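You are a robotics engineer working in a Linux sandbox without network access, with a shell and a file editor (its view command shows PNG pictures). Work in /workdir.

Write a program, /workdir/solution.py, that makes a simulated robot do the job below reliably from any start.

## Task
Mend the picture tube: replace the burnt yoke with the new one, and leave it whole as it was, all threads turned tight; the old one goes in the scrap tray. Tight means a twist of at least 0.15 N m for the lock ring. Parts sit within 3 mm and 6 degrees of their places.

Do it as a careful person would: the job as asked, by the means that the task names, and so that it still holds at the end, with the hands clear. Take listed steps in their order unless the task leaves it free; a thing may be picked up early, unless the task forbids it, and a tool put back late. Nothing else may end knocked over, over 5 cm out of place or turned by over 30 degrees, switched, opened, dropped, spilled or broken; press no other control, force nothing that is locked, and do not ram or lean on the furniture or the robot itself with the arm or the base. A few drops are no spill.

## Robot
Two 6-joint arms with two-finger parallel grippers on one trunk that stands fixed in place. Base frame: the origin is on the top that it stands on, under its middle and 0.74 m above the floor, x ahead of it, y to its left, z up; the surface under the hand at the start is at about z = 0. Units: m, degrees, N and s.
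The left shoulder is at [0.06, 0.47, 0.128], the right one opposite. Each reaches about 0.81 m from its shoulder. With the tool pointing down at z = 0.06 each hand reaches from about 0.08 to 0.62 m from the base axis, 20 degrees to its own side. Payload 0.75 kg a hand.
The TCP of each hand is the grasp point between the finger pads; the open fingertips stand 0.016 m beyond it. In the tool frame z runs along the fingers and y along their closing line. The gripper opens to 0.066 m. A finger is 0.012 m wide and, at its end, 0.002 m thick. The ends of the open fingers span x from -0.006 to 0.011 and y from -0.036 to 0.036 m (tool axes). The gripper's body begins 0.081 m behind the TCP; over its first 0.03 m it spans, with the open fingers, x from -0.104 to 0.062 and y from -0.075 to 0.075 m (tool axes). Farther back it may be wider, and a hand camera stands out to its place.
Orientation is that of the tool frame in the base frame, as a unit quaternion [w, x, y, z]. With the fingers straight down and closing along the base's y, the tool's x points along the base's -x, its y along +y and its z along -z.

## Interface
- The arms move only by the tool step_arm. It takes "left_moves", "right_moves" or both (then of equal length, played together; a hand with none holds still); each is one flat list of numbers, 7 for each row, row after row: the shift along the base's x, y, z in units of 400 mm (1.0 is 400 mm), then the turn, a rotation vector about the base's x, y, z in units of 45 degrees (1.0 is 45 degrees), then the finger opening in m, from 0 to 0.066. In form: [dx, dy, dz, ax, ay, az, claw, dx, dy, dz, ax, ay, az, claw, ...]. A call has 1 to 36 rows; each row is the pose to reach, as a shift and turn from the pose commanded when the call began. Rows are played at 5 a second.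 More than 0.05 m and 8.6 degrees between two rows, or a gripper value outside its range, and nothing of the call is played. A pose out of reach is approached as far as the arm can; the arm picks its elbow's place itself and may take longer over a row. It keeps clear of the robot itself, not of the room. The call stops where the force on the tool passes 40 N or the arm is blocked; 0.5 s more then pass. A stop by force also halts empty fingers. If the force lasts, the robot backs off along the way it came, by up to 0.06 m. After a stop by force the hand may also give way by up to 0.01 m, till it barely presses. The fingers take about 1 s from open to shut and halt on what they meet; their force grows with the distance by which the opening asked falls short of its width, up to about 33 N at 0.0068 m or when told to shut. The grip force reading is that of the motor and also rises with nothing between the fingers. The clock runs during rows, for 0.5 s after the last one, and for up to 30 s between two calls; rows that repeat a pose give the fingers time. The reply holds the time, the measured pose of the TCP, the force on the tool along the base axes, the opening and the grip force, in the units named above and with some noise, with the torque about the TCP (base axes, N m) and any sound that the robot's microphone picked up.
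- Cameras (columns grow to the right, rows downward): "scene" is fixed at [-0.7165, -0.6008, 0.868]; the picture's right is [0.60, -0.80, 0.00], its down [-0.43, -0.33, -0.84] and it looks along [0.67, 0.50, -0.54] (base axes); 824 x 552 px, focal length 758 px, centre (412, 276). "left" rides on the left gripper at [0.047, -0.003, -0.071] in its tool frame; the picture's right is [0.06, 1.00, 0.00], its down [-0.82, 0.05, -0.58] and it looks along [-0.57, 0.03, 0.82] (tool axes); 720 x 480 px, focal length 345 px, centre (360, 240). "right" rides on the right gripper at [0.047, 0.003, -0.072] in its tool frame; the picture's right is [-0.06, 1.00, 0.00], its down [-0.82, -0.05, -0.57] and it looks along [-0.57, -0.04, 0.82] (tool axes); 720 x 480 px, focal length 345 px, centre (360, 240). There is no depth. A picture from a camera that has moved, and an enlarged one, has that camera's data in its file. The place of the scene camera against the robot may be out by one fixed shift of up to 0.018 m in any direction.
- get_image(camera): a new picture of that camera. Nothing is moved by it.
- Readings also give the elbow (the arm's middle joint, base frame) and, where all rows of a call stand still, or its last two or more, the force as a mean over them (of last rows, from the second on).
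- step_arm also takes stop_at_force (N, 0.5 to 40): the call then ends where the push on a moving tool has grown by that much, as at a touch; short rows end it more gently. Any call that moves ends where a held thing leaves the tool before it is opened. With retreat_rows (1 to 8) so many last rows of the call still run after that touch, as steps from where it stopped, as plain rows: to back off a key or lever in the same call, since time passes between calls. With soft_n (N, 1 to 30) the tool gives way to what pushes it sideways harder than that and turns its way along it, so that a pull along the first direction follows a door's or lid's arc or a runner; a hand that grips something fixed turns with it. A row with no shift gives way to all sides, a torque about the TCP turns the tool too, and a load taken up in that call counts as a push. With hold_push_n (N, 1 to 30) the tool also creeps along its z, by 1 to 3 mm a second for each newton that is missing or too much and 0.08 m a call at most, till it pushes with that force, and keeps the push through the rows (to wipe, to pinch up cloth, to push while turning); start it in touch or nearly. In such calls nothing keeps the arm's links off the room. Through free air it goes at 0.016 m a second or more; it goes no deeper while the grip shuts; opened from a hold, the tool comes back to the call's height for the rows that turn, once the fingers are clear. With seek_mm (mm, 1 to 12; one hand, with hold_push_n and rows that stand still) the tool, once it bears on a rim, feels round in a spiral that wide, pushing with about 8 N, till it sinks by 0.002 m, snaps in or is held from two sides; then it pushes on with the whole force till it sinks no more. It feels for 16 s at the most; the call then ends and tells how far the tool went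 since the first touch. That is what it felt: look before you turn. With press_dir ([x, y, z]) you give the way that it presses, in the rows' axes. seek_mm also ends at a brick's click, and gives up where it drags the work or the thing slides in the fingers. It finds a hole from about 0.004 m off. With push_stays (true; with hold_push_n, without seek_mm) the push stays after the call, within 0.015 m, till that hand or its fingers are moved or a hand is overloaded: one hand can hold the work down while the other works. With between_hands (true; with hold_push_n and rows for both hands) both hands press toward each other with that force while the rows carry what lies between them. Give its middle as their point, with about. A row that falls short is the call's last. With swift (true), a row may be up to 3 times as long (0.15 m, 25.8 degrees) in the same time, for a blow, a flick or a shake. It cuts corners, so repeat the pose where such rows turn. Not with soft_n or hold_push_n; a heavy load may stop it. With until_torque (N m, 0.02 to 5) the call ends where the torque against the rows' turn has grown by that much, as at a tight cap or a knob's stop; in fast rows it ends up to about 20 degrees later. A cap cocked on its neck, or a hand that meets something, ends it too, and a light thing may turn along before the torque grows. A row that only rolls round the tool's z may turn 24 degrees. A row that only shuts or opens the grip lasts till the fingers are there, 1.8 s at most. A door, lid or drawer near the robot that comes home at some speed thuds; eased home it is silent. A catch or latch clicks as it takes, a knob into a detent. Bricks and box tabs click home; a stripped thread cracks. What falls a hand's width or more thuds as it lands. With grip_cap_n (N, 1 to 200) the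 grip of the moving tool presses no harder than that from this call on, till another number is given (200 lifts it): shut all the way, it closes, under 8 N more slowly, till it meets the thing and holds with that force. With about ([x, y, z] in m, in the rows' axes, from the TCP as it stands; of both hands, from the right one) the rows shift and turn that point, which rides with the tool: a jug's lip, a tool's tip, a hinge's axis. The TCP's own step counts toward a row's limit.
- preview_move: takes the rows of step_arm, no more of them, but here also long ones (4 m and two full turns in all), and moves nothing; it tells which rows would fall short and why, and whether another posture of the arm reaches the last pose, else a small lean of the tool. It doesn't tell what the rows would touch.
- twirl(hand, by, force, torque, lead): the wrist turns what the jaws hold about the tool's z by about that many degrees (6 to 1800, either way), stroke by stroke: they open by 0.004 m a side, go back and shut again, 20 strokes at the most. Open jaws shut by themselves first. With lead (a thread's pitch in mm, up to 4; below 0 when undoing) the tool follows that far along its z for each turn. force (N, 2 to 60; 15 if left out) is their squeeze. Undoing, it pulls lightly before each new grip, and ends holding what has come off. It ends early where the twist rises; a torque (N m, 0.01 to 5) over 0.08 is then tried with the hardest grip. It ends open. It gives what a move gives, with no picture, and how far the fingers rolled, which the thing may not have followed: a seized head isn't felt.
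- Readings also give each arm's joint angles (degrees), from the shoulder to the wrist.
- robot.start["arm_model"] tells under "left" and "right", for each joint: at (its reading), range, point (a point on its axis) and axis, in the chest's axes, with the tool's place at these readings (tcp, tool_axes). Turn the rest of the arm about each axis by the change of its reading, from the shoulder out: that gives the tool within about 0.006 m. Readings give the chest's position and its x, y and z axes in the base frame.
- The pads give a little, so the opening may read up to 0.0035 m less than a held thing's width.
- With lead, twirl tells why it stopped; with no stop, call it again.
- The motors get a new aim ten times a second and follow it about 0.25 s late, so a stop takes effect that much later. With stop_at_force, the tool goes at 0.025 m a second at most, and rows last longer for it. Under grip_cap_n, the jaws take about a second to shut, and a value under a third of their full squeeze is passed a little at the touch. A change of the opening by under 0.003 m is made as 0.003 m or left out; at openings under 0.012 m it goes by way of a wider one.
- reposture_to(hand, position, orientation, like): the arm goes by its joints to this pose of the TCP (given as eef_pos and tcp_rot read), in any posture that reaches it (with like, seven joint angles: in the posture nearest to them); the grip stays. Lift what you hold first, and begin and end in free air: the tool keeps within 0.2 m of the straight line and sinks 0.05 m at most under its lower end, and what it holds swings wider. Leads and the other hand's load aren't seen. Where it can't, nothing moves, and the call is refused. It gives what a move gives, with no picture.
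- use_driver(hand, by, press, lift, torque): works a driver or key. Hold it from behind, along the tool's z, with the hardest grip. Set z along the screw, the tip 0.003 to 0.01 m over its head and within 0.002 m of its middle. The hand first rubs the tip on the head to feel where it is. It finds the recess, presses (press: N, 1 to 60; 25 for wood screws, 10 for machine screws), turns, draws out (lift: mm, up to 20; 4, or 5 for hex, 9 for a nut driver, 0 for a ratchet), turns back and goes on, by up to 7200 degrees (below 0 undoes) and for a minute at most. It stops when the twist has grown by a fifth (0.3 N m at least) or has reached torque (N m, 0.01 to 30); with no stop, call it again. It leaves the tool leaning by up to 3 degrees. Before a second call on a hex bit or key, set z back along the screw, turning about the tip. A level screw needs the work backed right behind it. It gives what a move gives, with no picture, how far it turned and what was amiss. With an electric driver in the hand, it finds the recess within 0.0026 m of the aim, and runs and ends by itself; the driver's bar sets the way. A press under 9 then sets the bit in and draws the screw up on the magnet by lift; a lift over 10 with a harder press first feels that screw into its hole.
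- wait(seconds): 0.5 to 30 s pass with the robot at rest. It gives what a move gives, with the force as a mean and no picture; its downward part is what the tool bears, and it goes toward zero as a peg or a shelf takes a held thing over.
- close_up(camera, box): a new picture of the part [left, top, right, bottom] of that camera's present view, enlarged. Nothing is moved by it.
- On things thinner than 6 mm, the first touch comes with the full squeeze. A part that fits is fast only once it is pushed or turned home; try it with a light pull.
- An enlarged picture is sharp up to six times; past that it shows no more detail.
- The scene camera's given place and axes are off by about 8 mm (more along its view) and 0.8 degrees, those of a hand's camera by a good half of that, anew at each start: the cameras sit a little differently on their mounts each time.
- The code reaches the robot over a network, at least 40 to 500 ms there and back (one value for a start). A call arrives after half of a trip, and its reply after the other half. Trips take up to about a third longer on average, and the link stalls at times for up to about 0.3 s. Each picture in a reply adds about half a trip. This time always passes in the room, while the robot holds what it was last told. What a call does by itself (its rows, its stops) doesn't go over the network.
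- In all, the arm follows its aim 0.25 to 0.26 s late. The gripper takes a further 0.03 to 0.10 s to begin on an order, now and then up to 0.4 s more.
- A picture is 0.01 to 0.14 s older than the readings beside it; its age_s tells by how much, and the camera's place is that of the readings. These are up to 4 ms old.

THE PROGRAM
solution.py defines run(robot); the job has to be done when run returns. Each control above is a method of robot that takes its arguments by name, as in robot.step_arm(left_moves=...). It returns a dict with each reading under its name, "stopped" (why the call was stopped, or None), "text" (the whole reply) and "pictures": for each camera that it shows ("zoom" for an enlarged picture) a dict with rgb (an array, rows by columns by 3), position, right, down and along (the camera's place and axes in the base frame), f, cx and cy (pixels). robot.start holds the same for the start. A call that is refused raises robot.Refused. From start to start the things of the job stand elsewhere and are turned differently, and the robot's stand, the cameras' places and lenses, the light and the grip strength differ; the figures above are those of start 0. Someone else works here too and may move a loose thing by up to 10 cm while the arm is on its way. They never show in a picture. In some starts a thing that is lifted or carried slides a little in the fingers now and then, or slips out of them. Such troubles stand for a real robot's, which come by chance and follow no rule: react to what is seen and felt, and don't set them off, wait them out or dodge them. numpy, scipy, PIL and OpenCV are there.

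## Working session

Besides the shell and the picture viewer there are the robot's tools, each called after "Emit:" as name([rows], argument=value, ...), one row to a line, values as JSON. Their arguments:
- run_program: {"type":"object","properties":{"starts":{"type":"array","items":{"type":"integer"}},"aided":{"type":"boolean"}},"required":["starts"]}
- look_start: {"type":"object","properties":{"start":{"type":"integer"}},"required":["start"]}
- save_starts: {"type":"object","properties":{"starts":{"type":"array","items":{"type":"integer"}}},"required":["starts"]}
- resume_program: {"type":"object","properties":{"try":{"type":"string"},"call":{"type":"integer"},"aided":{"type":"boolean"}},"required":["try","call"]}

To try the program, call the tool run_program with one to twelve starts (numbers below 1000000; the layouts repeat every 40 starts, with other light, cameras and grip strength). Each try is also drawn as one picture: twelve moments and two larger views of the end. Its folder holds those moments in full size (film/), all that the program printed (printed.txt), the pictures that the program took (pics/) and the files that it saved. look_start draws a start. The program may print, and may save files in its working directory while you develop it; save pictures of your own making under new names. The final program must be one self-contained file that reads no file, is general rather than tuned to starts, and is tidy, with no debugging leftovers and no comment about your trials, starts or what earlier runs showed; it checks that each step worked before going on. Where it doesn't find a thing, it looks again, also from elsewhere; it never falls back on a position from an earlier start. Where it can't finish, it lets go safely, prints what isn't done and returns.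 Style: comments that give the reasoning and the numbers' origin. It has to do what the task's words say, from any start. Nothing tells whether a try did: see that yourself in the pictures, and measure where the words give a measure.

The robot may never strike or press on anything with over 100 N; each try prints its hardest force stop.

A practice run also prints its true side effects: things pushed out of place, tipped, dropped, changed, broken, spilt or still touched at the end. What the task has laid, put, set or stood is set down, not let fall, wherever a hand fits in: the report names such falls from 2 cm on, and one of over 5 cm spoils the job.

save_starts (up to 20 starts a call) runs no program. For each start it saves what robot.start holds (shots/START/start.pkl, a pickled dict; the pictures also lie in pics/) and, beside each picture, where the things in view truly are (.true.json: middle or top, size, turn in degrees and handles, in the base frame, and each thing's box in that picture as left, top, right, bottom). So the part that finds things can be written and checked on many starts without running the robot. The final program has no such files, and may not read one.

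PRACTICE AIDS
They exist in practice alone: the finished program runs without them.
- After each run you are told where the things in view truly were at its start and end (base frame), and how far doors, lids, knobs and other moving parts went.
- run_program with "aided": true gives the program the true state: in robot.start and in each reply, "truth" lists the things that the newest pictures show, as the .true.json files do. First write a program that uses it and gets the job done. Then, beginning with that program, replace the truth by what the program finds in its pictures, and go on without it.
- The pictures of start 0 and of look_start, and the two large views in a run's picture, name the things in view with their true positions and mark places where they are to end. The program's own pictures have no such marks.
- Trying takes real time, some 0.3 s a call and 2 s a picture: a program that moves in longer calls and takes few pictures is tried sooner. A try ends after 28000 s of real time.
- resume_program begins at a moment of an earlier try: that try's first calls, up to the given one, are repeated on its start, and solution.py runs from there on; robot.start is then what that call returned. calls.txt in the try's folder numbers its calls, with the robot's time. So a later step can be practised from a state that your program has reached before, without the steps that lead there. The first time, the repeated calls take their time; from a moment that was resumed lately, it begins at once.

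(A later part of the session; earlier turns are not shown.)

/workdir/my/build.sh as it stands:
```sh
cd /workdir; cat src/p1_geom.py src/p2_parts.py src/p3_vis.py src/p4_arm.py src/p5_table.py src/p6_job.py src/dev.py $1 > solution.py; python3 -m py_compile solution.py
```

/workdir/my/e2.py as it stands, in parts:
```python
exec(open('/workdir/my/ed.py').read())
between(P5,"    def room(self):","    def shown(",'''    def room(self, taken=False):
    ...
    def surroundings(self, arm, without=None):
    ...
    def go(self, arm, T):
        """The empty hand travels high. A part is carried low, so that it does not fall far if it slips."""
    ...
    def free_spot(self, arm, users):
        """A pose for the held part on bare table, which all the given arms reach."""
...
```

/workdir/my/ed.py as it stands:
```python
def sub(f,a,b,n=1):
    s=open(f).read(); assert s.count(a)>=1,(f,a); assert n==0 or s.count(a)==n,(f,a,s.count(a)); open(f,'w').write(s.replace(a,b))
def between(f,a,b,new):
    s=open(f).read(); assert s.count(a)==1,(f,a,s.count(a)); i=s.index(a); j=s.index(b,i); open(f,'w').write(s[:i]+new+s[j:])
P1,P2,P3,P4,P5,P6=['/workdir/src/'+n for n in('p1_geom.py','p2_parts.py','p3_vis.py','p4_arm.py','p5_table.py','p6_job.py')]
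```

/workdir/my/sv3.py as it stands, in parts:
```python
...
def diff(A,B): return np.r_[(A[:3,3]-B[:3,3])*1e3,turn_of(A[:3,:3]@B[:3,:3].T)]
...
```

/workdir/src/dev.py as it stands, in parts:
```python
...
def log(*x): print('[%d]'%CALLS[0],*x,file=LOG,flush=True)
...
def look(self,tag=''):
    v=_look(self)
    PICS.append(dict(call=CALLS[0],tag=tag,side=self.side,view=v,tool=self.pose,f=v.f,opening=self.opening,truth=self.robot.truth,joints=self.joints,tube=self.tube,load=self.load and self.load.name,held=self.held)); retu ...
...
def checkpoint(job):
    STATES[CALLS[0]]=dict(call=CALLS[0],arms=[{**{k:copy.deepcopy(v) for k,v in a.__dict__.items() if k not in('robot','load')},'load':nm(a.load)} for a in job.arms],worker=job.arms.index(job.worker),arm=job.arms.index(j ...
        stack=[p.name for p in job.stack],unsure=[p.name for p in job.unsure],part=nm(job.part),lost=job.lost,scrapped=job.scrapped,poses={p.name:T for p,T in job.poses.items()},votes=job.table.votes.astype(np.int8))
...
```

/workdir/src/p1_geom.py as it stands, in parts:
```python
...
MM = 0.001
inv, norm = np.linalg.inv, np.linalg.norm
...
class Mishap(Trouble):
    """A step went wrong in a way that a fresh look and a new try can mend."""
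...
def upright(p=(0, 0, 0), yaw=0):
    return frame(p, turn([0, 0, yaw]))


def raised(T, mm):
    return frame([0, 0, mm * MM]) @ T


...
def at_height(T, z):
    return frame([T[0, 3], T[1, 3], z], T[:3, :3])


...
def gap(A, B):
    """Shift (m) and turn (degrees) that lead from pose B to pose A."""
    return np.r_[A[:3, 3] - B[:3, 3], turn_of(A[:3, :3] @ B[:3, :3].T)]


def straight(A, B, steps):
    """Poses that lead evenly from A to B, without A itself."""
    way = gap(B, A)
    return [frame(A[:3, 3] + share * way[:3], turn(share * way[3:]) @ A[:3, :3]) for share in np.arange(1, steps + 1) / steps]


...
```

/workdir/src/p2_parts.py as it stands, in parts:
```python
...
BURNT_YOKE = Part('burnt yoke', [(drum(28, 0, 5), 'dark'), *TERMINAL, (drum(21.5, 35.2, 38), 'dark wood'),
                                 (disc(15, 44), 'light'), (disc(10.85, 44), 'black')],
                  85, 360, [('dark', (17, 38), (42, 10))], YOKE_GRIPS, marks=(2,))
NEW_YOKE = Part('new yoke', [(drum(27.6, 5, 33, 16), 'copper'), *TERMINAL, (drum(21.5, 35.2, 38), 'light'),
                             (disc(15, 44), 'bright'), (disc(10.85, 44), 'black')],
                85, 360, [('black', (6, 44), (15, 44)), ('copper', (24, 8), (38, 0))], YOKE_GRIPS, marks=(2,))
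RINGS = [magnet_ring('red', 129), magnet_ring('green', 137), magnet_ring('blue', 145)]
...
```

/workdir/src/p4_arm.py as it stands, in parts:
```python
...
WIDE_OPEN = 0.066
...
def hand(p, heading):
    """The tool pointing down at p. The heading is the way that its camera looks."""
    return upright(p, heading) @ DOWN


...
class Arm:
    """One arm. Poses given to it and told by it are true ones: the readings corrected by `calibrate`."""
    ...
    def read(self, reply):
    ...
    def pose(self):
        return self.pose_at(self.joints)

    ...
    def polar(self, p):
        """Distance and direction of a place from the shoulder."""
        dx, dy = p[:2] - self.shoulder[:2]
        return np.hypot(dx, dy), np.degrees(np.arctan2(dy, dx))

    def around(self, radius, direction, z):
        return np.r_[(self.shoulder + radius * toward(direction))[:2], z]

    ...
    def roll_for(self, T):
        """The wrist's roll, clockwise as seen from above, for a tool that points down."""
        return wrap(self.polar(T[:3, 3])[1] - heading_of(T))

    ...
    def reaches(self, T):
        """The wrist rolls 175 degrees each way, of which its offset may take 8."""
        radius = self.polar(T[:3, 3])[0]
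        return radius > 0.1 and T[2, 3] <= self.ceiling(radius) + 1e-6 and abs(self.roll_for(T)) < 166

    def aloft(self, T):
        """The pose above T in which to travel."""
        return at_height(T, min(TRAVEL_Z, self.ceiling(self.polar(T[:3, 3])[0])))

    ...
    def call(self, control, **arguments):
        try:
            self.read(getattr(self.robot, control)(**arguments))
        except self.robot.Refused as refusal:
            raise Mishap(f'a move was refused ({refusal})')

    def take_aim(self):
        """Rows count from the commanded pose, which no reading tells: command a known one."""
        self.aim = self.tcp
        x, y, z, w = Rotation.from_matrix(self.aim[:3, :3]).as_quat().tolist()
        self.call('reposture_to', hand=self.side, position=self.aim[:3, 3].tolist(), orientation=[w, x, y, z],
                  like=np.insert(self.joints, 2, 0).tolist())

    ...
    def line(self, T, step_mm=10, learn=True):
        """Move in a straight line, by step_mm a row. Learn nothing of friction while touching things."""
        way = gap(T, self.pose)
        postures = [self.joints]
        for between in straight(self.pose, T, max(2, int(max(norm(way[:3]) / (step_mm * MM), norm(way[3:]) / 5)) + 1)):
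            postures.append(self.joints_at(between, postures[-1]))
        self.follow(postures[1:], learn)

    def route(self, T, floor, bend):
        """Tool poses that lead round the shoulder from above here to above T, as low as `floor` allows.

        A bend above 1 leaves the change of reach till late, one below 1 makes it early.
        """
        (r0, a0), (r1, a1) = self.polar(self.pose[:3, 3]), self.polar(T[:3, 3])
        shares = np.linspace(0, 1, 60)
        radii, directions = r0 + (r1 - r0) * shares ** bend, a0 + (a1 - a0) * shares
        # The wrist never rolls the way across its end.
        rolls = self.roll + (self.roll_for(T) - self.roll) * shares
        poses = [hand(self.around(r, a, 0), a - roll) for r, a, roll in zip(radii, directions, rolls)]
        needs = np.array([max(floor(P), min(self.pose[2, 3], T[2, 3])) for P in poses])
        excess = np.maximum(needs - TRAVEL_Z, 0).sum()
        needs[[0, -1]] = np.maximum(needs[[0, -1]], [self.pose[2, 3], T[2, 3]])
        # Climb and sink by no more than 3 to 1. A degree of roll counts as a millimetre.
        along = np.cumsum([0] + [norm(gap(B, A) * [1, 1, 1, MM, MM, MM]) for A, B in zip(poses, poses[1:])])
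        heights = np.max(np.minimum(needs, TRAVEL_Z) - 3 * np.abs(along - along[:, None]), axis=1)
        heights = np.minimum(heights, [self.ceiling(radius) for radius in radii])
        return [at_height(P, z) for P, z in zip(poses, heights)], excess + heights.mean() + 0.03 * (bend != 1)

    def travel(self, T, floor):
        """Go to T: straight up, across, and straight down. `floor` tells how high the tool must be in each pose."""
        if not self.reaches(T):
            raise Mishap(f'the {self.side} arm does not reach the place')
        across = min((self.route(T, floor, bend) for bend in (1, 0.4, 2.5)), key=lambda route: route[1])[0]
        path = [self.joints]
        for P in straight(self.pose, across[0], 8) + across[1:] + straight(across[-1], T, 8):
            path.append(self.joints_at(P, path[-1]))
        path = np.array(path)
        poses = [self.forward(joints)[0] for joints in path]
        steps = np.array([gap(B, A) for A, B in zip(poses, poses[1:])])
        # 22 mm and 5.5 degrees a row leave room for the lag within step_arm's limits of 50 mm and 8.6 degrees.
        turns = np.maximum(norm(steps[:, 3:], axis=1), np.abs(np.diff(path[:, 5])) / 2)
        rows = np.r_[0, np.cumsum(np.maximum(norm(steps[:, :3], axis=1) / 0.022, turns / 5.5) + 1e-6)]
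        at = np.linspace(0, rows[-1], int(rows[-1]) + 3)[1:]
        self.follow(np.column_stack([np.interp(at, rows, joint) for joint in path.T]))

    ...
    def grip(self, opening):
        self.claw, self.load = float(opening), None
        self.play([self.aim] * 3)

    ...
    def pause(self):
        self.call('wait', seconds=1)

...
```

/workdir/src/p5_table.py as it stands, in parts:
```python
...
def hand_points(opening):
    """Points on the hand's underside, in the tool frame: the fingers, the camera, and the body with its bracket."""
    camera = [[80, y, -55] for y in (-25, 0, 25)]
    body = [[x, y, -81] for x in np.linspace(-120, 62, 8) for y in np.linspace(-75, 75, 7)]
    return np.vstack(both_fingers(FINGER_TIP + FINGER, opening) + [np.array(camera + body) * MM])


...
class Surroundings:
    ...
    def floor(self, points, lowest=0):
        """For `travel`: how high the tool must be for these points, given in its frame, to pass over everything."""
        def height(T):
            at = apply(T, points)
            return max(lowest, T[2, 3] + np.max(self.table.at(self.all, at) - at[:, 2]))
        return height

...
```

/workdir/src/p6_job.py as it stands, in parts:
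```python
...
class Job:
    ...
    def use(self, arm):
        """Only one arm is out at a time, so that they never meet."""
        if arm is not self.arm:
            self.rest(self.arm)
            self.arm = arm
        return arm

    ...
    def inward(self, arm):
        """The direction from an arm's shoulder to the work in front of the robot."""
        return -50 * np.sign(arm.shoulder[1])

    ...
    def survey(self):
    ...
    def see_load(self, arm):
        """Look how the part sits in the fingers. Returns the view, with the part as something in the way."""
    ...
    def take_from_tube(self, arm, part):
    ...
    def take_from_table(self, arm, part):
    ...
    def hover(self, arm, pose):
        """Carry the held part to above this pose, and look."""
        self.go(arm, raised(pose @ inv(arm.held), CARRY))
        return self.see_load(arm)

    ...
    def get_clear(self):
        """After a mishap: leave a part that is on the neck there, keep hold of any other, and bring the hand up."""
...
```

View /workdir/my/a.png

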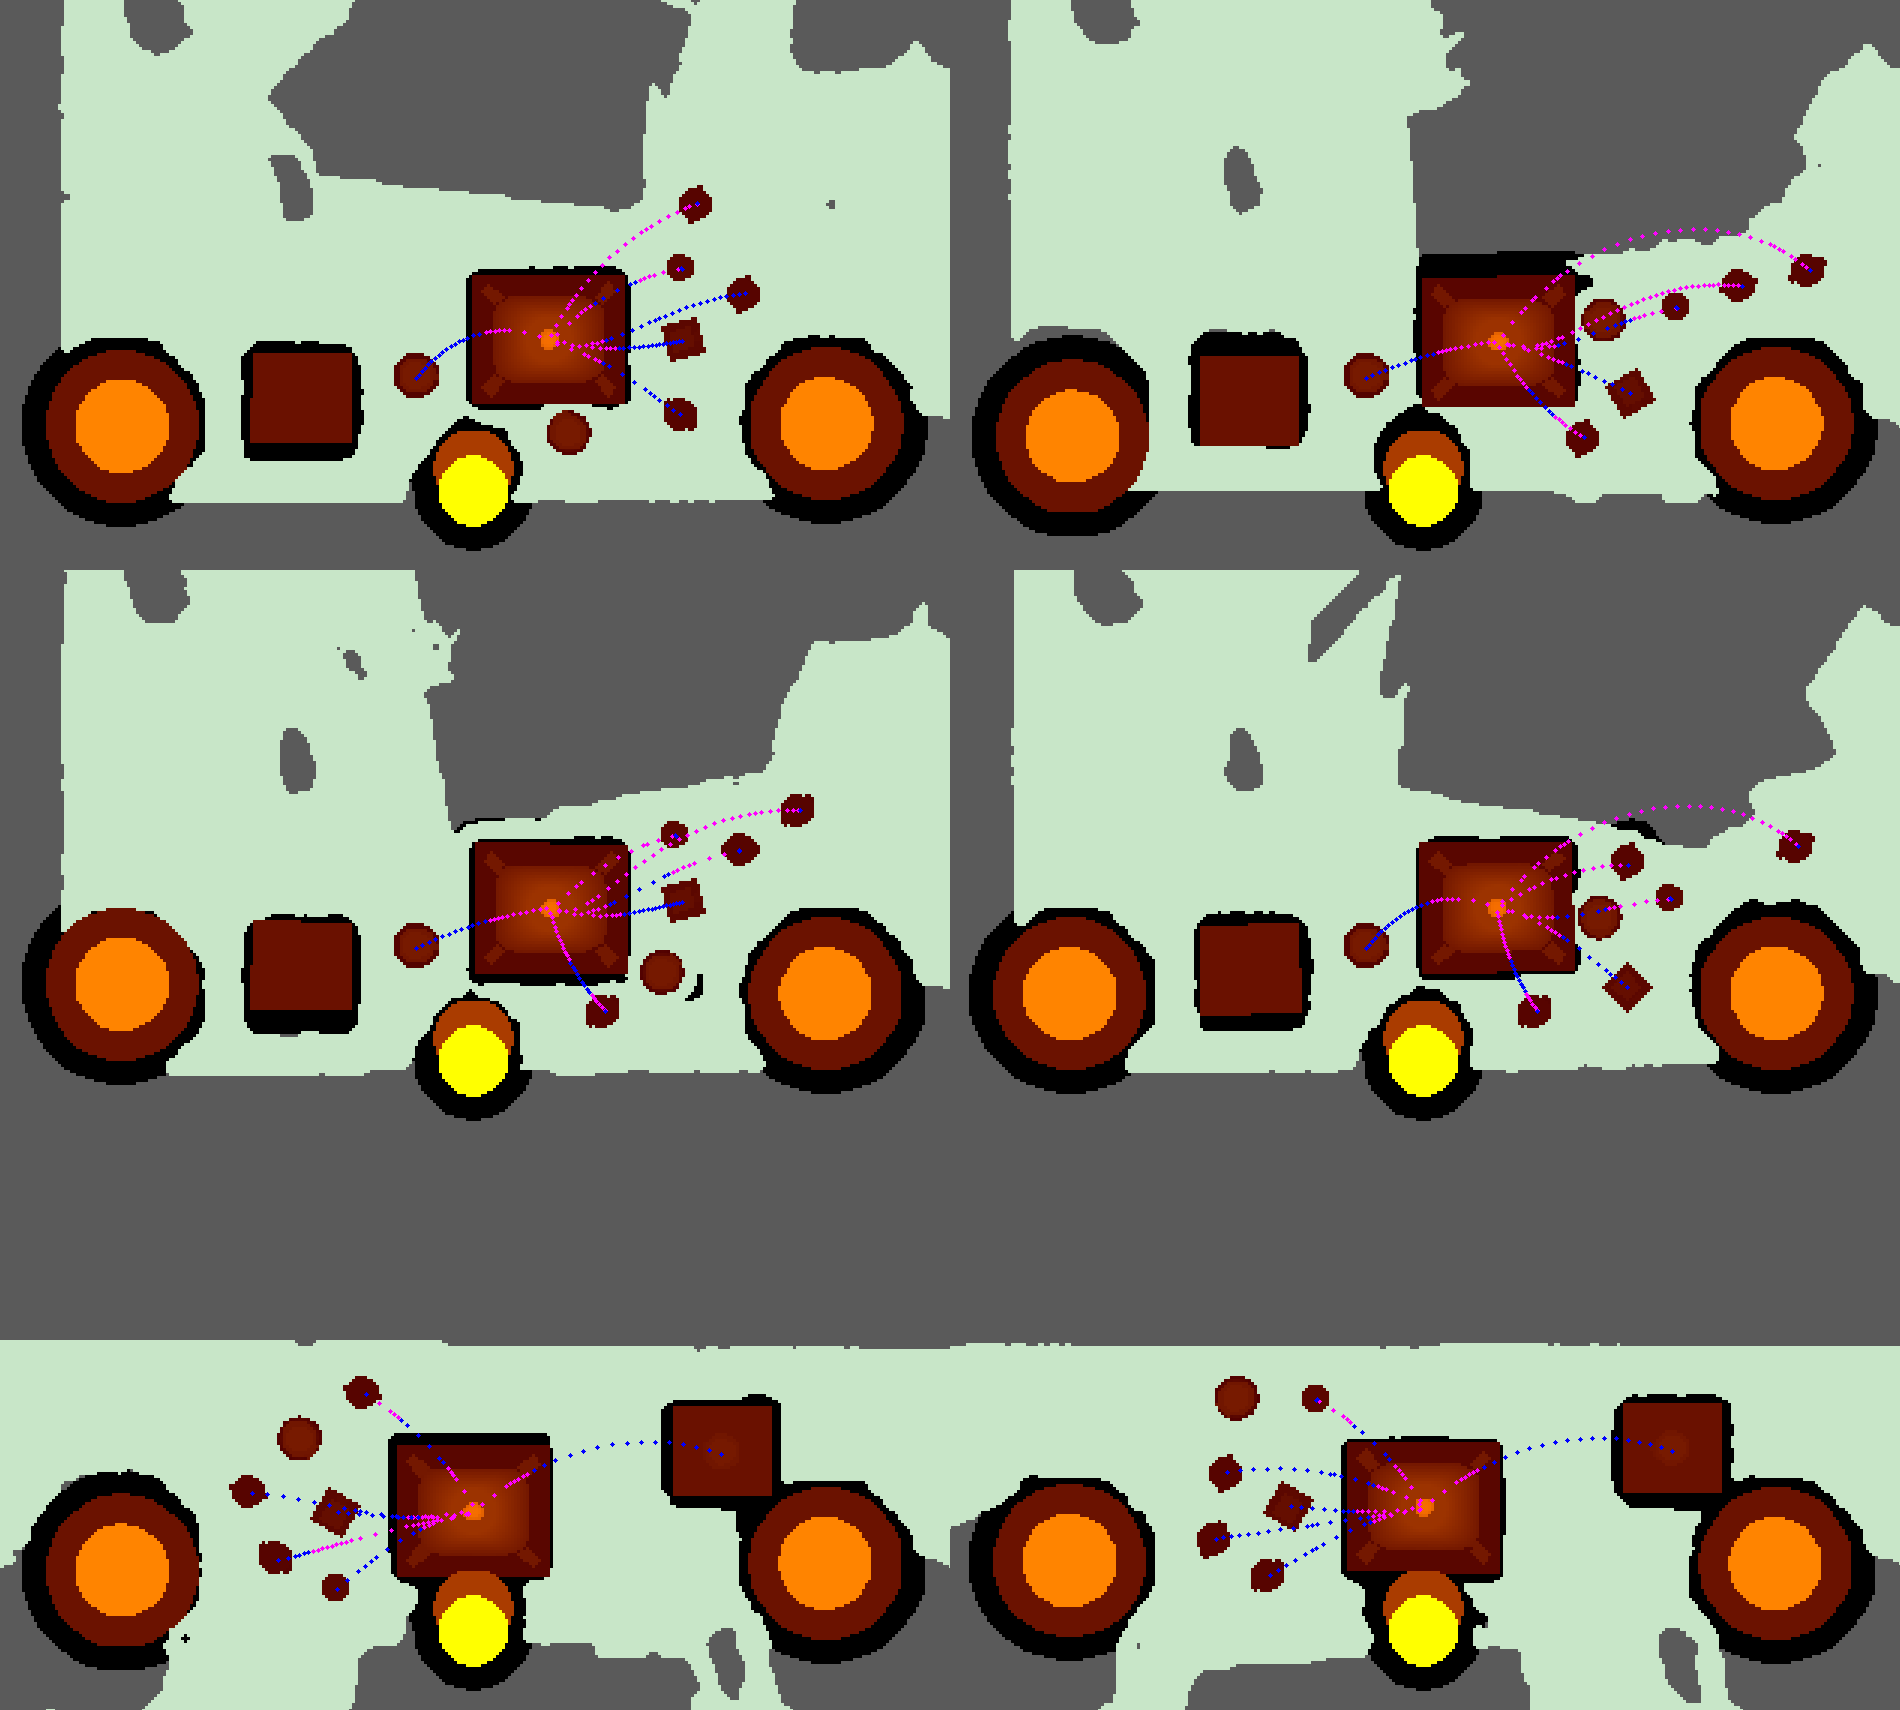

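```bash
cd /workdir && cat > my/e3.py <<'EOF'
exec(open('/workdir/my/ed.py').read())
between(P4,"    def route(","        needs = np.array",'''    def route(self, T, floor, bend):
        """Tool poses that lead from above here to above T, as low as `floor` allows, and how much they have to climb.

        Without a bend the way is straight. With one it leads round the shoulder, and makes the change of
        reach late (above 1) or early (below 1).
        """
        (r0, a0), (r1, a1) = self.polar(self.pose[:3, 3]), self.polar(T[:3, 3])
        shares = np.linspace(0, 1, 60)
        if bend:
            radii, directions = r0 + (r1 - r0) * shares ** bend, a0 + (a1 - a0) * shares
        else:
            radii, directions = np.transpose([self.polar(p) for p in np.linspace(self.pose[:3, 3], T[:3, 3], len(shares))])
            if radii.min() < min(r0, r1, 0.19) - MM or np.abs(np.diff(directions)).max() > 90:
                return None, np.inf
        # The wrist never rolls the way across its end.
        rolls = self.roll + (self.roll_for(T) - self.roll) * shares
        poses = [hand(self.around(r, a, 0), a - roll) for r, a, roll in zip(radii, directions, rolls)]
''')
sub(P4,"excess + heights.mean() + 0.03 * (bend != 1)","excess + heights.mean() + 0.02 * bend ** 2 * (bend != 1)")
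sub(P4,"excess + heights.mean() + 0.02 * bend ** 2 * (bend != 1)","excess + heights.mean() + 0.015 * (bend not in (0, 1))")
sub(P4,"for bend in (1, 0.4, 2.5))","for bend in (1, 0, 0.4, 2.5))")
EOF
python3 my/e3.py; python3 my/i2.py runs/021_start{1,2,9,10,15,22}
cat > src/x3.py <<'EOF'

# ---- drop experiment
RNG=np.random.default_rng(int(abs(time.time()*1000))%100000); DROP=[None]
_play=Arm.play
def play(self,aims,**o):
    if DROP[0] is None or not self.load: return _play(self,aims,**o)
    z=np.array([a[2,3] for a in aims]); p=np.array([a[:2,3] for a in aims]); d=norm(p-self.tube[:2,3],axis=1)
    ok=[i for i in range(1,min(len(aims),33)) if DROP[0][0]<=d[i]<=DROP[0][1]] or [min(len(aims)//2,32)]
    k=int(RNG.choice(ok)); DROP[0]=None; aims=aims[:k+2]; part=self.load
    rows=[np.r_[gap(T,self.aim)/[0.4,0.4,0.4,45,45,45],0 if i<k-1 else WIDE_OPEN] for i,T in enumerate(aims)]
    log('DROP',part.name,'dist %.0f'%(d[k]*1e3),'foot %.0f'%((aims[k]@self.held)[2,3]*1e3))
    self.call('step_arm',**{self.side+'_moves':np.ravel(rows).tolist()}); self.aim=self.tcp if self.stopped else aims[-1]; self.claw=WIDE_OPEN; self.load=None
    raise Mishap('dropped')
Arm.play=play
def true_of(part):
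    name=part.name.replace(' ring',' magnet ring') if part in RINGS else part.name
    t=[t for t in SPY[0].truth or [] if t['name']==name and 'centre' in t]; return t[0] if t else None
def study(job,arm,part):
    arm.pause(); arm.line(arm.aloft(arm.pose)); arm.take_aim()
    r,d=arm.polar(arm.pose[:3,3]); t=None
    for rr,dd,roll in ((r-.06,d,0),(r-.06,d,100),(r-.06,d,-100),(.3,job.inward(arm),150)):
        job.go(arm,arm.aloft(hand(arm.around(np.clip(rr,.15,.42),dd,0),dd-roll))); arm.look('far '+part.name); t=true_of(part)
        if t: break
    log('REST',part.name,t and (t['centre'],t['yaw'],t['tilt'],'dist %.0f'%(1e3*norm(np.array(t['centre'][:2])-arm.tube[:2,3]))))
    if not t: return
    c=np.array(t['centre']); on_neck=norm(c[:2]-arm.tube[:2,3])<.02 and c[2]>.08
    if c[2]>-.01:
        d=arm.polar(c)[1]
        for roll in (50,-60):
            T=hand(c*[1,1,0]+[0,0,c[2]+.085],d-roll); T=at_height(T,max(T[2,3],job.surroundings(arm).floor(hand_points(.066))(T)))
            if arm.reaches(T): job.go(arm,T); arm.look('near '+part.name)
    if on_neck: job.stack.append(part)
    elif c[2]>-.01: job.poses[part]=upright(c-[0,0,part.height*MM/2],t['yaw'])
def work(job):
    job.survey(); arm=job.use(job.worker); tries=0
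    while job.stack and tries<9:
        part=job.part=job.stack[-1]; tries+=1; checkpoint(job)
        try:
            job.take_from_tube(arm,part); pose=job.free_spot(arm,job.arms if part is BURNT_YOKE and job.worker is job.arms[0] else [arm]); DROP[0]=(.025,.13); job.hover(arm,pose)
        except Mishap as m:
            log('!!!',m); DROP[0]=None
            if arm.load in job.stack or part in job.stack: job.get_clear(); continue
            if arm.load: arm.grip(WIDE_OPEN)
            study(job,arm,part)
    job.part=NEW_YOKE
    for _ in range(2):
        try:
            job.take_from_table(arm,NEW_YOKE); job.see_load(arm); DROP[0]=(.03,.13); job.go(arm,raised(arm.tube,200)@inv(arm.held))
        except Mishap as m:
            log('!!!',m); DROP[0]=None
            if NEW_YOKE in job.poses: break
            arm.grip(WIDE_OPEN); study(job,arm,NEW_YOKE); t=true_of(NEW_YOKE)
            if not t or t['tilt']>3 or t['centre'][2]>.025: break
Job.work=work
EOF
bash my/build.sh src/x3.py
```

```text
/021_start1 7.4s neck  c0.00 n24 hi7 top204 | lock  c0.00 n23 hi16 top204 | blue  c0.00 n17 hi7 top205 | green c0.03 n30 hi27 top209 | red r c0.00 n27 hi7 top204 | burnt c0.00 n25 hi7 top204
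/021_start2 8.1s neck  c0.00 n16 hi8 top204 | lock  c0.01 n27 hi17 top204 | blue  c0.01 n31 hi18 top204 | green c0.06 n40 hi37 top208 | red r c0.00 n34 hi31 top204 | burnt c0.00 n26 hi13 top204
/021_start9 7.7s neck  c0.00 n24 hi8 top204 | lock  c0.09 n24 hi20 top208 | blue  c0.00 n28 hi15 top204 | green c0.01 n33 hi30 top204 | red r c0.01 n33 hi23 top204 | burnt c0.00 n25 hi11 top204
/021_start10 7.9s neck  c0.00 n17 hi8 top204 | lock  c0.04 n24 hi18 top205 | blue  c0.11 n33 hi23 top204 | green c0.15 n24 hi21 top204 | red r c0.03 n47 hi44 top278 | burnt c0.00 n25 hi8 top204
/021_start15 7.5s neck  c0.00 n15 hi8 top204 | lock  c0.00 n16 hi7 top205 | blue  c0.06 n23 hi16 top204 | green c0.00 n27 hi22 top321 | red r c0.00 n20 hi7 top204 | burnt c1.50 n27 hi7 top205
/021_start22 7.0s neck  c0.00 n15 hi8 top204 | lock  c0.06 n22 hi15 top204 | blue  c0.00 n18 hi7 top205 | green c0.00 n23 hi7 top205 | red r c0.00 n22 hi7 top203 | burnt c1.50 n28 hi7 top204
```

Emit:
run_program(starts=[4,5,6,7,8,11,12,15,17,18,22,3], aided=true)

```text
start 4: the program ran to its end; ended at 532 s after 238 calls; force stops 0; side effects: pt red on the floor; pt yoke old was dropped, not set down; picture: runs/022_start4/film.png
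truly, at the start (base frame, m): new yoke middle [0.145, -0.262, 0.022], turned 113.0 degrees; red magnet ring middle [0.17, -0.1, 0.133], turned -90.0 degrees; green magnet ring middle [0.17, -0.1, 0.141], turned -90.0 degrees; blue magnet ring middle [0.17, -0.1, 0.149], turned -90.0 degrees; lock ring middle [0.17, -0.1, 0.159], turned -90.0 degrees; neck board middle [0.17, -0.1, 0.186], turned -90.0 degrees; burnt yoke middle [0.17, -0.1, 0.107], turned -90.0 degrees; scrap top [0.09, 0.23, 0.004], turned -90.0 degrees; leaflet middle [0.438, -0.148, 0.133], turned -110.0 degrees; green peg middle [0.37, 0.24, 0.008], turned -169.0 degrees; wire reel middle [0.585, 0.42, 0.015], turned -86.0 degrees
truly, at the end (base frame, m): new yoke middle [0.081, -0.229, 0.027], turned -23.0 degrees; red magnet ring middle [0.19, -0.936, -0.721], turned 136.0 degrees; green magnet ring middle [0.257, -0.287, 0.004], turned 8.0 degrees; blue magnet ring middle [-0.036, -0.131, 0.004], turned 78.0 degrees; lock ring middle [0.182, -0.194, 0.016], turned -6.0 degrees; neck board middle [0.052, -0.303, 0.012], turned -86.0 degrees; burnt yoke middle [0.145, 0.029, 0.025], turned 156.0 degrees; scrap top [0.09, 0.23, 0.004], turned -90.0 degrees; green peg middle [0.37, 0.24, 0.008], turned -169.0 degrees; parts carton middle [0.585, -0.5, 0.03], turned -88.0 degrees; wire reel middle [0.585, 0.42, 0.015], turned -86.0 degrees; leaflet middle [0.438, -0.148, 0.133], turned -110.0 degrees
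Not done: the new yoke is not fitted; the red ring is not fitted; the green ring is not fitted; the blue ring is not fitted; the lock ring is not fitted; the neck board is not fitted; the burnt yoke is not in the scrap tray.

start 5: the program ran to its end; ended at 524 s after 227 calls; force stops 0; side effects: none; picture: runs/022_start5/film.png
truly, at the start (base frame, m): new yoke middle [0.132, -0.274, 0.022], turned 35.0 degrees; red magnet ring middle [0.17, -0.1, 0.133], turned -90.0 degrees; green magnet ring middle [0.17, -0.1, 0.141], turned -90.0 degrees; blue magnet ring middle [0.17, -0.1, 0.149], turned -90.0 degrees; lock ring middle [0.17, -0.1, 0.159], turned -90.0 degrees; neck board middle [0.17, -0.1, 0.186], turned -90.0 degrees; burnt yoke middle [0.17, -0.1, 0.107], turned -90.0 degrees; scrap top [0.09, 0.23, 0.004], turned -90.0 degrees; leaflet middle [0.412, -0.183, 0.133], turned -81.0 degrees; green peg middle [0.37, 0.24, 0.008], turned -169.0 degrees; wire reel middle [0.585, 0.42, 0.015], turned -86.0 degrees
truly, at the end (base frame, m): new yoke middle [0.165, -0.231, 0.025], turned -45.0 degrees; red magnet ring middle [0.17, -0.1, 0.133], turned -90.0 degrees; green magnet ring middle [0.17, -0.1, 0.141], turned -90.0 degrees; blue magnet ring middle [0.17, -0.101, 0.17], turned -94.0 degrees; lock ring middle [0.23, -0.326, 0.006], turned 67.0 degrees; neck board middle [0.263, -0.519, 0.012], turned 152.0 degrees; burnt yoke middle [0.17, -0.1, 0.107], turned -90.0 degrees; scrap top [0.09, 0.23, 0.004], turned -90.0 degrees; leaflet middle [0.412, -0.183, 0.133], turned -81.0 degrees; parts carton middle [0.585, -0.5, 0.03], turned -88.0 degrees; wire reel middle [0.585, 0.42, 0.015], turned -86.0 degrees
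Not done: the new yoke is not fitted; the red ring is not fitted; the green ring is not fitted; the blue ring is not fitted; the lock ring is not fitted; the neck board is not fitted; the burnt yoke is not in the scrap tray.

start 6: the program ran to its end; ended at 660 s after 315 calls; force stops 0; side effects: pt green on the floor; pt board on the floor; pt yoke old was dropped, not set down; picture: runs/022_start6/film.png
truly, at the start (base frame, m): new yoke middle [0.138, -0.267, 0.022], turned -99.0 degrees; red magnet ring middle [0.17, -0.1, 0.133], turned -90.0 degrees; green magnet ring middle [0.17, -0.1, 0.141], turned -90.0 degrees; blue magnet ring middle [0.17, -0.1, 0.149], turned -90.0 degrees; lock ring middle [0.17, -0.1, 0.159], turned -90.0 degrees; neck board middle [0.17, -0.1, 0.186], turned -90.0 degrees; burnt yoke middle [0.17, -0.1, 0.107], turned -90.0 degrees; scrap top [0.09, 0.23, 0.004], turned -90.0 degrees; leaflet middle [0.384, -0.158, 0.133], turned -95.0 degrees; green peg middle [0.37, 0.24, 0.008], turned -169.0 degrees; wire reel middle [0.585, 0.42, 0.015], turned -86.0 degrees; scrap tray middle [0.09, 0.23, 0.015], turned -90.0 degrees
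truly, at the end (base frame, m): new yoke middle [0.03, -0.339, 0.022], turned 152.0 degrees; red magnet ring middle [0.01, 0.175, 0.019], turned -72.0 degrees; green magnet ring middle [-0.045, -0.75, -0.736], turned -126.0 degrees; blue magnet ring middle [0.252, -0.304, 0.004], turned -50.0 degrees; lock ring middle [0.08, -0.258, 0.006], turned -118.0 degrees; neck board middle [-0.36, -0.899, -0.728], turned 169.0 degrees; burnt yoke middle [0.153, 0.139, 0.022], turned -36.0 degrees; scrap top [0.077, 0.264, 0.004], turned -75.0 degrees; green peg middle [0.37, 0.24, 0.008], turned -169.0 degrees; leaflet middle [0.384, -0.158, 0.133], turned -95.0 degrees; parts carton middle [0.585, -0.5, 0.03], turned -88.0 degrees; wire reel middle [0.585, 0.42, 0.015], turned -86.0 degrees; scrap tray middle [0.077, 0.264, 0.015], turned -75.0 degrees
Not done: the new yoke is not fitted; the red ring is not fitted; the green ring is not fitted; the blue ring is not fitted; the lock ring is not fitted; the neck board is not fitted; the burnt yoke is not in the scrap tray.

start 7: the program ran to its end; ended at 599 s after 267 calls; force stops 0; side effects: pt yoke old was dropped, not set down; picture: runs/022_start7/film.png
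truly, at the start (base frame, m): new yoke middle [0.18, -0.288, 0.022], turned -119.0 degrees; red magnet ring middle [0.17, -0.1, 0.133], turned -90.0 degrees; green magnet ring middle [0.17, -0.1, 0.141], turned -90.0 degrees; blue magnet ring middle [0.17, -0.1, 0.149], turned -90.0 degrees; lock ring middle [0.17, -0.1, 0.159], turned -90.0 degrees; neck board middle [0.17, -0.1, 0.186], turned -90.0 degrees; burnt yoke middle [0.17, -0.1, 0.107], turned -90.0 degrees; scrap top [0.09, 0.23, 0.004], turned -90.0 degrees; leaflet middle [0.459, -0.164, 0.133], turned -108.0 degrees; green peg middle [0.37, 0.24, 0.008], turned -169.0 degrees; wire reel middle [0.585, 0.42, 0.015], turned -86.0 degrees
truly, at the end (base frame, m): new yoke middle [0.121, -0.23, 0.027], turned -7.0 degrees; red magnet ring middle [0.122, -0.219, 0.004], turned -2.0 degrees; green magnet ring middle [0.116, -0.306, 0.012], turned 16.0 degrees; blue magnet ring middle [0.343, -0.136, 0.004], turned -58.0 degrees; lock ring middle [0.371, -0.054, 0.006], turned 44.0 degrees; neck board middle [0.095, -0.339, 0.012], turned 153.0 degrees; burnt yoke middle [0.228, 0.365, 0.022], turned -6.0 degrees; scrap top [0.09, 0.23, 0.004], turned -90.0 degrees; green peg middle [0.37, 0.24, 0.008], turned -169.0 degrees; parts carton middle [0.585, -0.5, 0.03], turned -88.0 degrees; leaflet middle [0.459, -0.164, 0.133], turned -108.0 degrees; wire reel middle [0.585, 0.42, 0.015], turned -86.0 degrees
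Not done: the new yoke is not fitted; the red ring is not fitted; the green ring is not fitted; the blue ring is not fitted; the lock ring is not fitted; the neck board is not fitted; the burnt yoke is not in the scrap tray.

start 8: the program ran to its end; ended at 666 s after 265 calls; force stops 0; side effects: none; picture: runs/022_start8/film.png
truly, at the start (base frame, m): new yoke middle [0.175, -0.284, 0.022], turned -18.0 degrees; red magnet ring middle [0.17, -0.1, 0.133], turned -90.0 degrees; green magnet ring middle [0.17, -0.1, 0.141], turned -90.0 degrees; blue magnet ring middle [0.17, -0.1, 0.149], turned -90.0 degrees; lock ring middle [0.17, -0.1, 0.159], turned -90.0 degrees; neck board middle [0.17, -0.1, 0.186], turned -90.0 degrees; burnt yoke middle [0.17, -0.1, 0.107], turned -90.0 degrees; scrap top [0.09, 0.23, 0.004], turned -90.0 degrees; leaflet middle [0.415, -0.037, 0.133], turned -86.0 degrees; green peg middle [0.37, 0.24, 0.008], turned -169.0 degrees; wire reel middle [0.585, 0.42, 0.015], turned -86.0 degrees
truly, at the end (base frame, m): 
Not done: the new yoke is not fitted; the red ring is not fitted; the green ring is not fitted; the blue ring is not fitted; the lock ring is not fitted; the neck board is not fitted; the burnt yoke is not in the scrap tray.

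start 11: the program ran to its end; ended at 645 s after 272 calls; force stops 0; side effects: pt lock on the floor; picture: runs/022_start11/film.png
truly, at the start (base frame, m): new yoke middle [0.149, -0.305, 0.022], turned 13.0 degrees; red magnet ring middle [0.17, -0.1, 0.133], turned -90.0 degrees; green magnet ring middle [0.17, -0.1, 0.141], turned -90.0 degrees; blue magnet ring middle [0.17, -0.1, 0.149], turned -90.0 degrees; lock ring middle [0.17, -0.1, 0.159], turned -90.0 degrees; neck board middle [0.17, -0.1, 0.186], turned -90.0 degrees; burnt yoke middle [0.17, -0.1, 0.107], turned -90.0 degrees; scrap top [0.09, 0.23, 0.004], turned -90.0 degrees; leaflet middle [0.479, -0.196, 0.133], turned -87.0 degrees; green peg middle [0.37, 0.24, 0.008], turned -169.0 degrees; wire reel middle [0.585, 0.42, 0.015], turned -86.0 degrees
truly, at the end (base frame, m): 
Not done: the new yoke is not fitted; the red ring is not fitted; the green ring is not fitted; the blue ring is not fitted; the lock ring is not fitted; the neck board is not fitted; the burnt yoke is not in the scrap tray.

start 12: the program ran to its end; ended at 321 s after 135 calls; force stops 0; side effects: pt lock is still touched; picture: runs/022_start12/film.png
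truly, at the start (base frame, m): new yoke middle [0.032, -0.265, 0.022], turned -19.0 degrees; red magnet ring middle [0.17, -0.1, 0.133], turned -90.0 degrees; green magnet ring middle [0.17, -0.1, 0.141], turned -90.0 degrees; blue magnet ring middle [0.17, -0.1, 0.149], turned -90.0 degrees; lock ring middle [0.17, -0.1, 0.159], turned -90.0 degrees; neck board middle [0.17, -0.1, 0.186], turned -90.0 degrees; burnt yoke middle [0.17, -0.1, 0.107], turned -90.0 degrees; scrap top [0.09, 0.23, 0.004], turned -90.0 degrees; leaflet middle [0.437, -0.051, 0.133], turned -71.0 degrees; green peg middle [0.37, 0.24, 0.008], turned -169.0 degrees; wire reel middle [0.585, 0.42, 0.015], turned -86.0 degrees
truly, at the end (base frame, m): new yoke middle [0.032, -0.265, 0.022], turned -19.0 degrees; red magnet ring middle [0.17, -0.1, 0.133], turned -90.0 degrees; green magnet ring middle [0.17, -0.1, 0.141], turned -90.0 degrees; blue magnet ring middle [0.17, -0.1, 0.149], turned -90.0 degrees; lock ring middle [0.168, -0.098, 0.328], turned 27.0 degrees; neck board middle [0.207, -0.308, 0.012], turned 163.0 degrees; burnt yoke middle [0.17, -0.1, 0.107], turned -90.0 degrees; scrap top [0.09, 0.23, 0.004], turned -90.0 degrees; leaflet middle [0.437, -0.051, 0.133], turned -71.0 degrees; green peg middle [0.37, 0.24, 0.008], turned -169.0 degrees; wire reel middle [0.585, 0.42, 0.015], turned -86.0 degrees
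Giving up: there is no free place for the lock ring.
Giving up: there is no free place for the lock ring.
Not done: the new yoke is not fitted; the red ring is not fitted; the green ring is not fitted; the blue ring is not fitted; the lock ring is not fitted; the neck board is not fitted; the burnt yoke is not in the scrap tray.

start 15: the program ran to its end; ended at 749 s after 303 calls; force stops 0; side effects: none; picture: runs/022_start15/film.png
truly, at the start (base frame, m): new yoke middle [0.227, 0.232, 0.022], turned -47.0 degrees; red magnet ring middle [0.13, 0.0, 0.133], turned 90.0 degrees; green magnet ring middle [0.13, 0.0, 0.141], turned 90.0 degrees; blue magnet ring middle [0.13, 0.0, 0.149], turned 90.0 degrees; lock ring middle [0.13, 0.0, 0.159], turned 90.0 degrees; neck board middle [0.13, 0.0, 0.186], turned 90.0 degrees; burnt yoke middle [0.13, 0.0, 0.107], turned 90.0 degrees; scrap top [0.21, -0.33, 0.004], turned 90.0 degrees; scrap tray middle [0.21, -0.33, 0.015], turned 90.0 degrees
truly, at the end (base frame, m): 
Not done: the new yoke is not fitted; the red ring is not fitted; the green ring is not fitted; the blue ring is not fitted; the lock ring is not fitted; the neck board is not fitted; the burnt yoke is not in the scrap tray.

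start 17: the program ran to its end; ended at 278 s after 117 calls; force stops 0; side effects: pt lock is still touched; picture: runs/022_start17/film.png
truly, at the start (base frame, m): new yoke middle [0.103, -0.281, 0.022], turned 82.0 degrees; red magnet ring middle [0.17, -0.1, 0.133], turned -90.0 degrees; green magnet ring middle [0.17, -0.1, 0.141], turned -90.0 degrees; blue magnet ring middle [0.17, -0.1, 0.149], turned -90.0 degrees; lock ring middle [0.17, -0.1, 0.159], turned -90.0 degrees; neck board middle [0.17, -0.1, 0.186], turned -90.0 degrees; burnt yoke middle [0.17, -0.1, 0.107], turned -90.0 degrees; scrap top [0.09, 0.23, 0.004], turned -90.0 degrees; leaflet middle [0.358, -0.093, 0.133], turned -91.0 degrees; green peg middle [0.37, 0.24, 0.008], turned -169.0 degrees; wire reel middle [0.585, 0.42, 0.015], turned -86.0 degrees
truly, at the end (base frame, m): new yoke middle [0.103, -0.281, 0.022], turned 82.0 degrees; red magnet ring middle [0.17, -0.1, 0.133], turned -90.0 degrees; green magnet ring middle [0.17, -0.1, 0.141], turned -90.0 degrees; blue magnet ring middle [0.17, -0.1, 0.149], turned -90.0 degrees; lock ring middle [0.172, -0.1, 0.327], turned 26.0 degrees; neck board middle [0.477, -0.585, 0.012], turned -145.0 degrees; burnt yoke middle [0.17, -0.1, 0.107], turned -90.0 degrees; scrap top [0.09, 0.23, 0.004], turned -90.0 degrees; leaflet middle [0.358, -0.093, 0.133], turned -91.0 degrees; green peg middle [0.37, 0.24, 0.008], turned -169.0 degrees; wire reel middle [0.585, 0.42, 0.015], turned -86.0 degrees
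Giving up: there is no free place for the lock ring.
Giving up: there is no free place for the lock ring.
Not done: the new yoke is not fitted; the red ring is not fitted; the green ring is not fitted; the blue ring is not fitted; the lock ring is not fitted; the neck board is not fitted; the burnt yoke is not in the scrap tray.

start 18: the program ran to its end; ended at 496 s after 197 calls; force stops 0; side effects: pt red is still touched; picture: runs/022_start18/film.png
truly, at the start (base frame, m): new yoke middle [0.179, -0.297, 0.022], turned 109.0 degrees; red magnet ring middle [0.17, -0.1, 0.133], turned -90.0 degrees; green magnet ring middle [0.17, -0.1, 0.141], turned -90.0 degrees; blue magnet ring middle [0.17, -0.1, 0.149], turned -90.0 degrees; lock ring middle [0.17, -0.1, 0.159], turned -90.0 degrees; neck board middle [0.17, -0.1, 0.186], turned -90.0 degrees; burnt yoke middle [0.17, -0.1, 0.107], turned -90.0 degrees; scrap top [0.09, 0.23, 0.004], turned -90.0 degrees; leaflet middle [0.374, -0.105, 0.133], turned -85.0 degrees; green peg middle [0.37, 0.24, 0.008], turned -169.0 degrees; wire reel middle [0.585, 0.42, 0.015], turned -86.0 degrees
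truly, at the end (base frame, m): new yoke middle [0.179, -0.298, 0.022], turned 109.0 degrees; red magnet ring middle [0.17, -0.1, 0.327], turned -91.0 degrees; green magnet ring middle [0.036, -0.342, 0.004], turned -73.0 degrees; blue magnet ring middle [0.229, -0.237, 0.004], turned -11.0 degrees; lock ring middle [0.126, -0.261, 0.006], turned 15.0 degrees; neck board middle [0.167, -0.379, 0.012], turned 170.0 degrees; burnt yoke middle [0.17, -0.1, 0.107], turned -90.0 degrees; scrap top [0.09, 0.23, 0.004], turned -90.0 degrees; leaflet middle [0.374, -0.105, 0.133], turned -85.0 degrees; green peg middle [0.37, 0.24, 0.008], turned -169.0 degrees; wire reel middle [0.585, 0.42, 0.015], turned -86.0 degrees
Giving up: there is no free place for the red ring.
Giving up: there is no free place for the red ring.
Not done: the new yoke is not fitted; the red ring is not fitted; the green ring is not fitted; the blue ring is not fitted; the lock ring is not fitted; the neck board is not fitted; the burnt yoke is not in the scrap tray.

start 22: the program ran to its end; ended at 646 s after 264 calls; force stops 0; side effects: none; picture: runs/022_start22/film.png
truly, at the start (base frame, m): new yoke middle [0.273, 0.251, 0.022], turned -129.0 degrees; red magnet ring middle [0.13, 0.0, 0.133], turned 90.0 degrees; green magnet ring middle [0.13, 0.0, 0.141], turned 90.0 degrees; blue magnet ring middle [0.13, 0.0, 0.149], turned 90.0 degrees; lock ring middle [0.13, 0.0, 0.159], turned 90.0 degrees; neck board middle [0.13, 0.0, 0.186], turned 90.0 degrees; burnt yoke middle [0.13, 0.0, 0.107], turned 90.0 degrees; scrap top [0.21, -0.33, 0.004], turned 90.0 degrees; scrap tray middle [0.21, -0.33, 0.015], turned 90.0 degrees
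truly, at the end (base frame, m): 
Not done: the new yoke is not fitted; the red ring is not fitted; the green ring is not fitted; the blue ring is not fitted; the lock ring is not fitted; the neck board is not fitted; the burnt yoke is not in the scrap tray.

start 3: the program ran to its end; ended at 608 s after 256 calls; force stops 0; side effects: none; picture: runs/022_start3/film.png
truly, at the start (base frame, m): new yoke middle [0.159, -0.234, 0.022], turned -56.0 degrees; red magnet ring middle [0.17, -0.1, 0.133], turned -90.0 degrees; green magnet ring middle [0.17, -0.1, 0.141], turned -90.0 degrees; blue magnet ring middle [0.17, -0.1, 0.149], turned -90.0 degrees; lock ring middle [0.17, -0.1, 0.159], turned -90.0 degrees; neck board middle [0.17, -0.1, 0.186], turned -90.0 degrees; burnt yoke middle [0.17, -0.1, 0.107], turned -90.0 degrees; scrap top [0.09, 0.23, 0.004], turned -90.0 degrees; leaflet middle [0.419, -0.2, 0.133], turned -95.0 degrees; green peg middle [0.37, 0.24, 0.008], turned -169.0 degrees; wire reel middle [0.585, 0.42, 0.015], turned -86.0 degrees
truly, at the end (base frame, m): 
Not done: the new yoke is not fitted; the red ring is not fitted; the green ring is not fitted; the blue ring is not fitted; the lock ring is not fitted; the neck board is not fitted; the burnt yoke is not in the scrap tray.
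```

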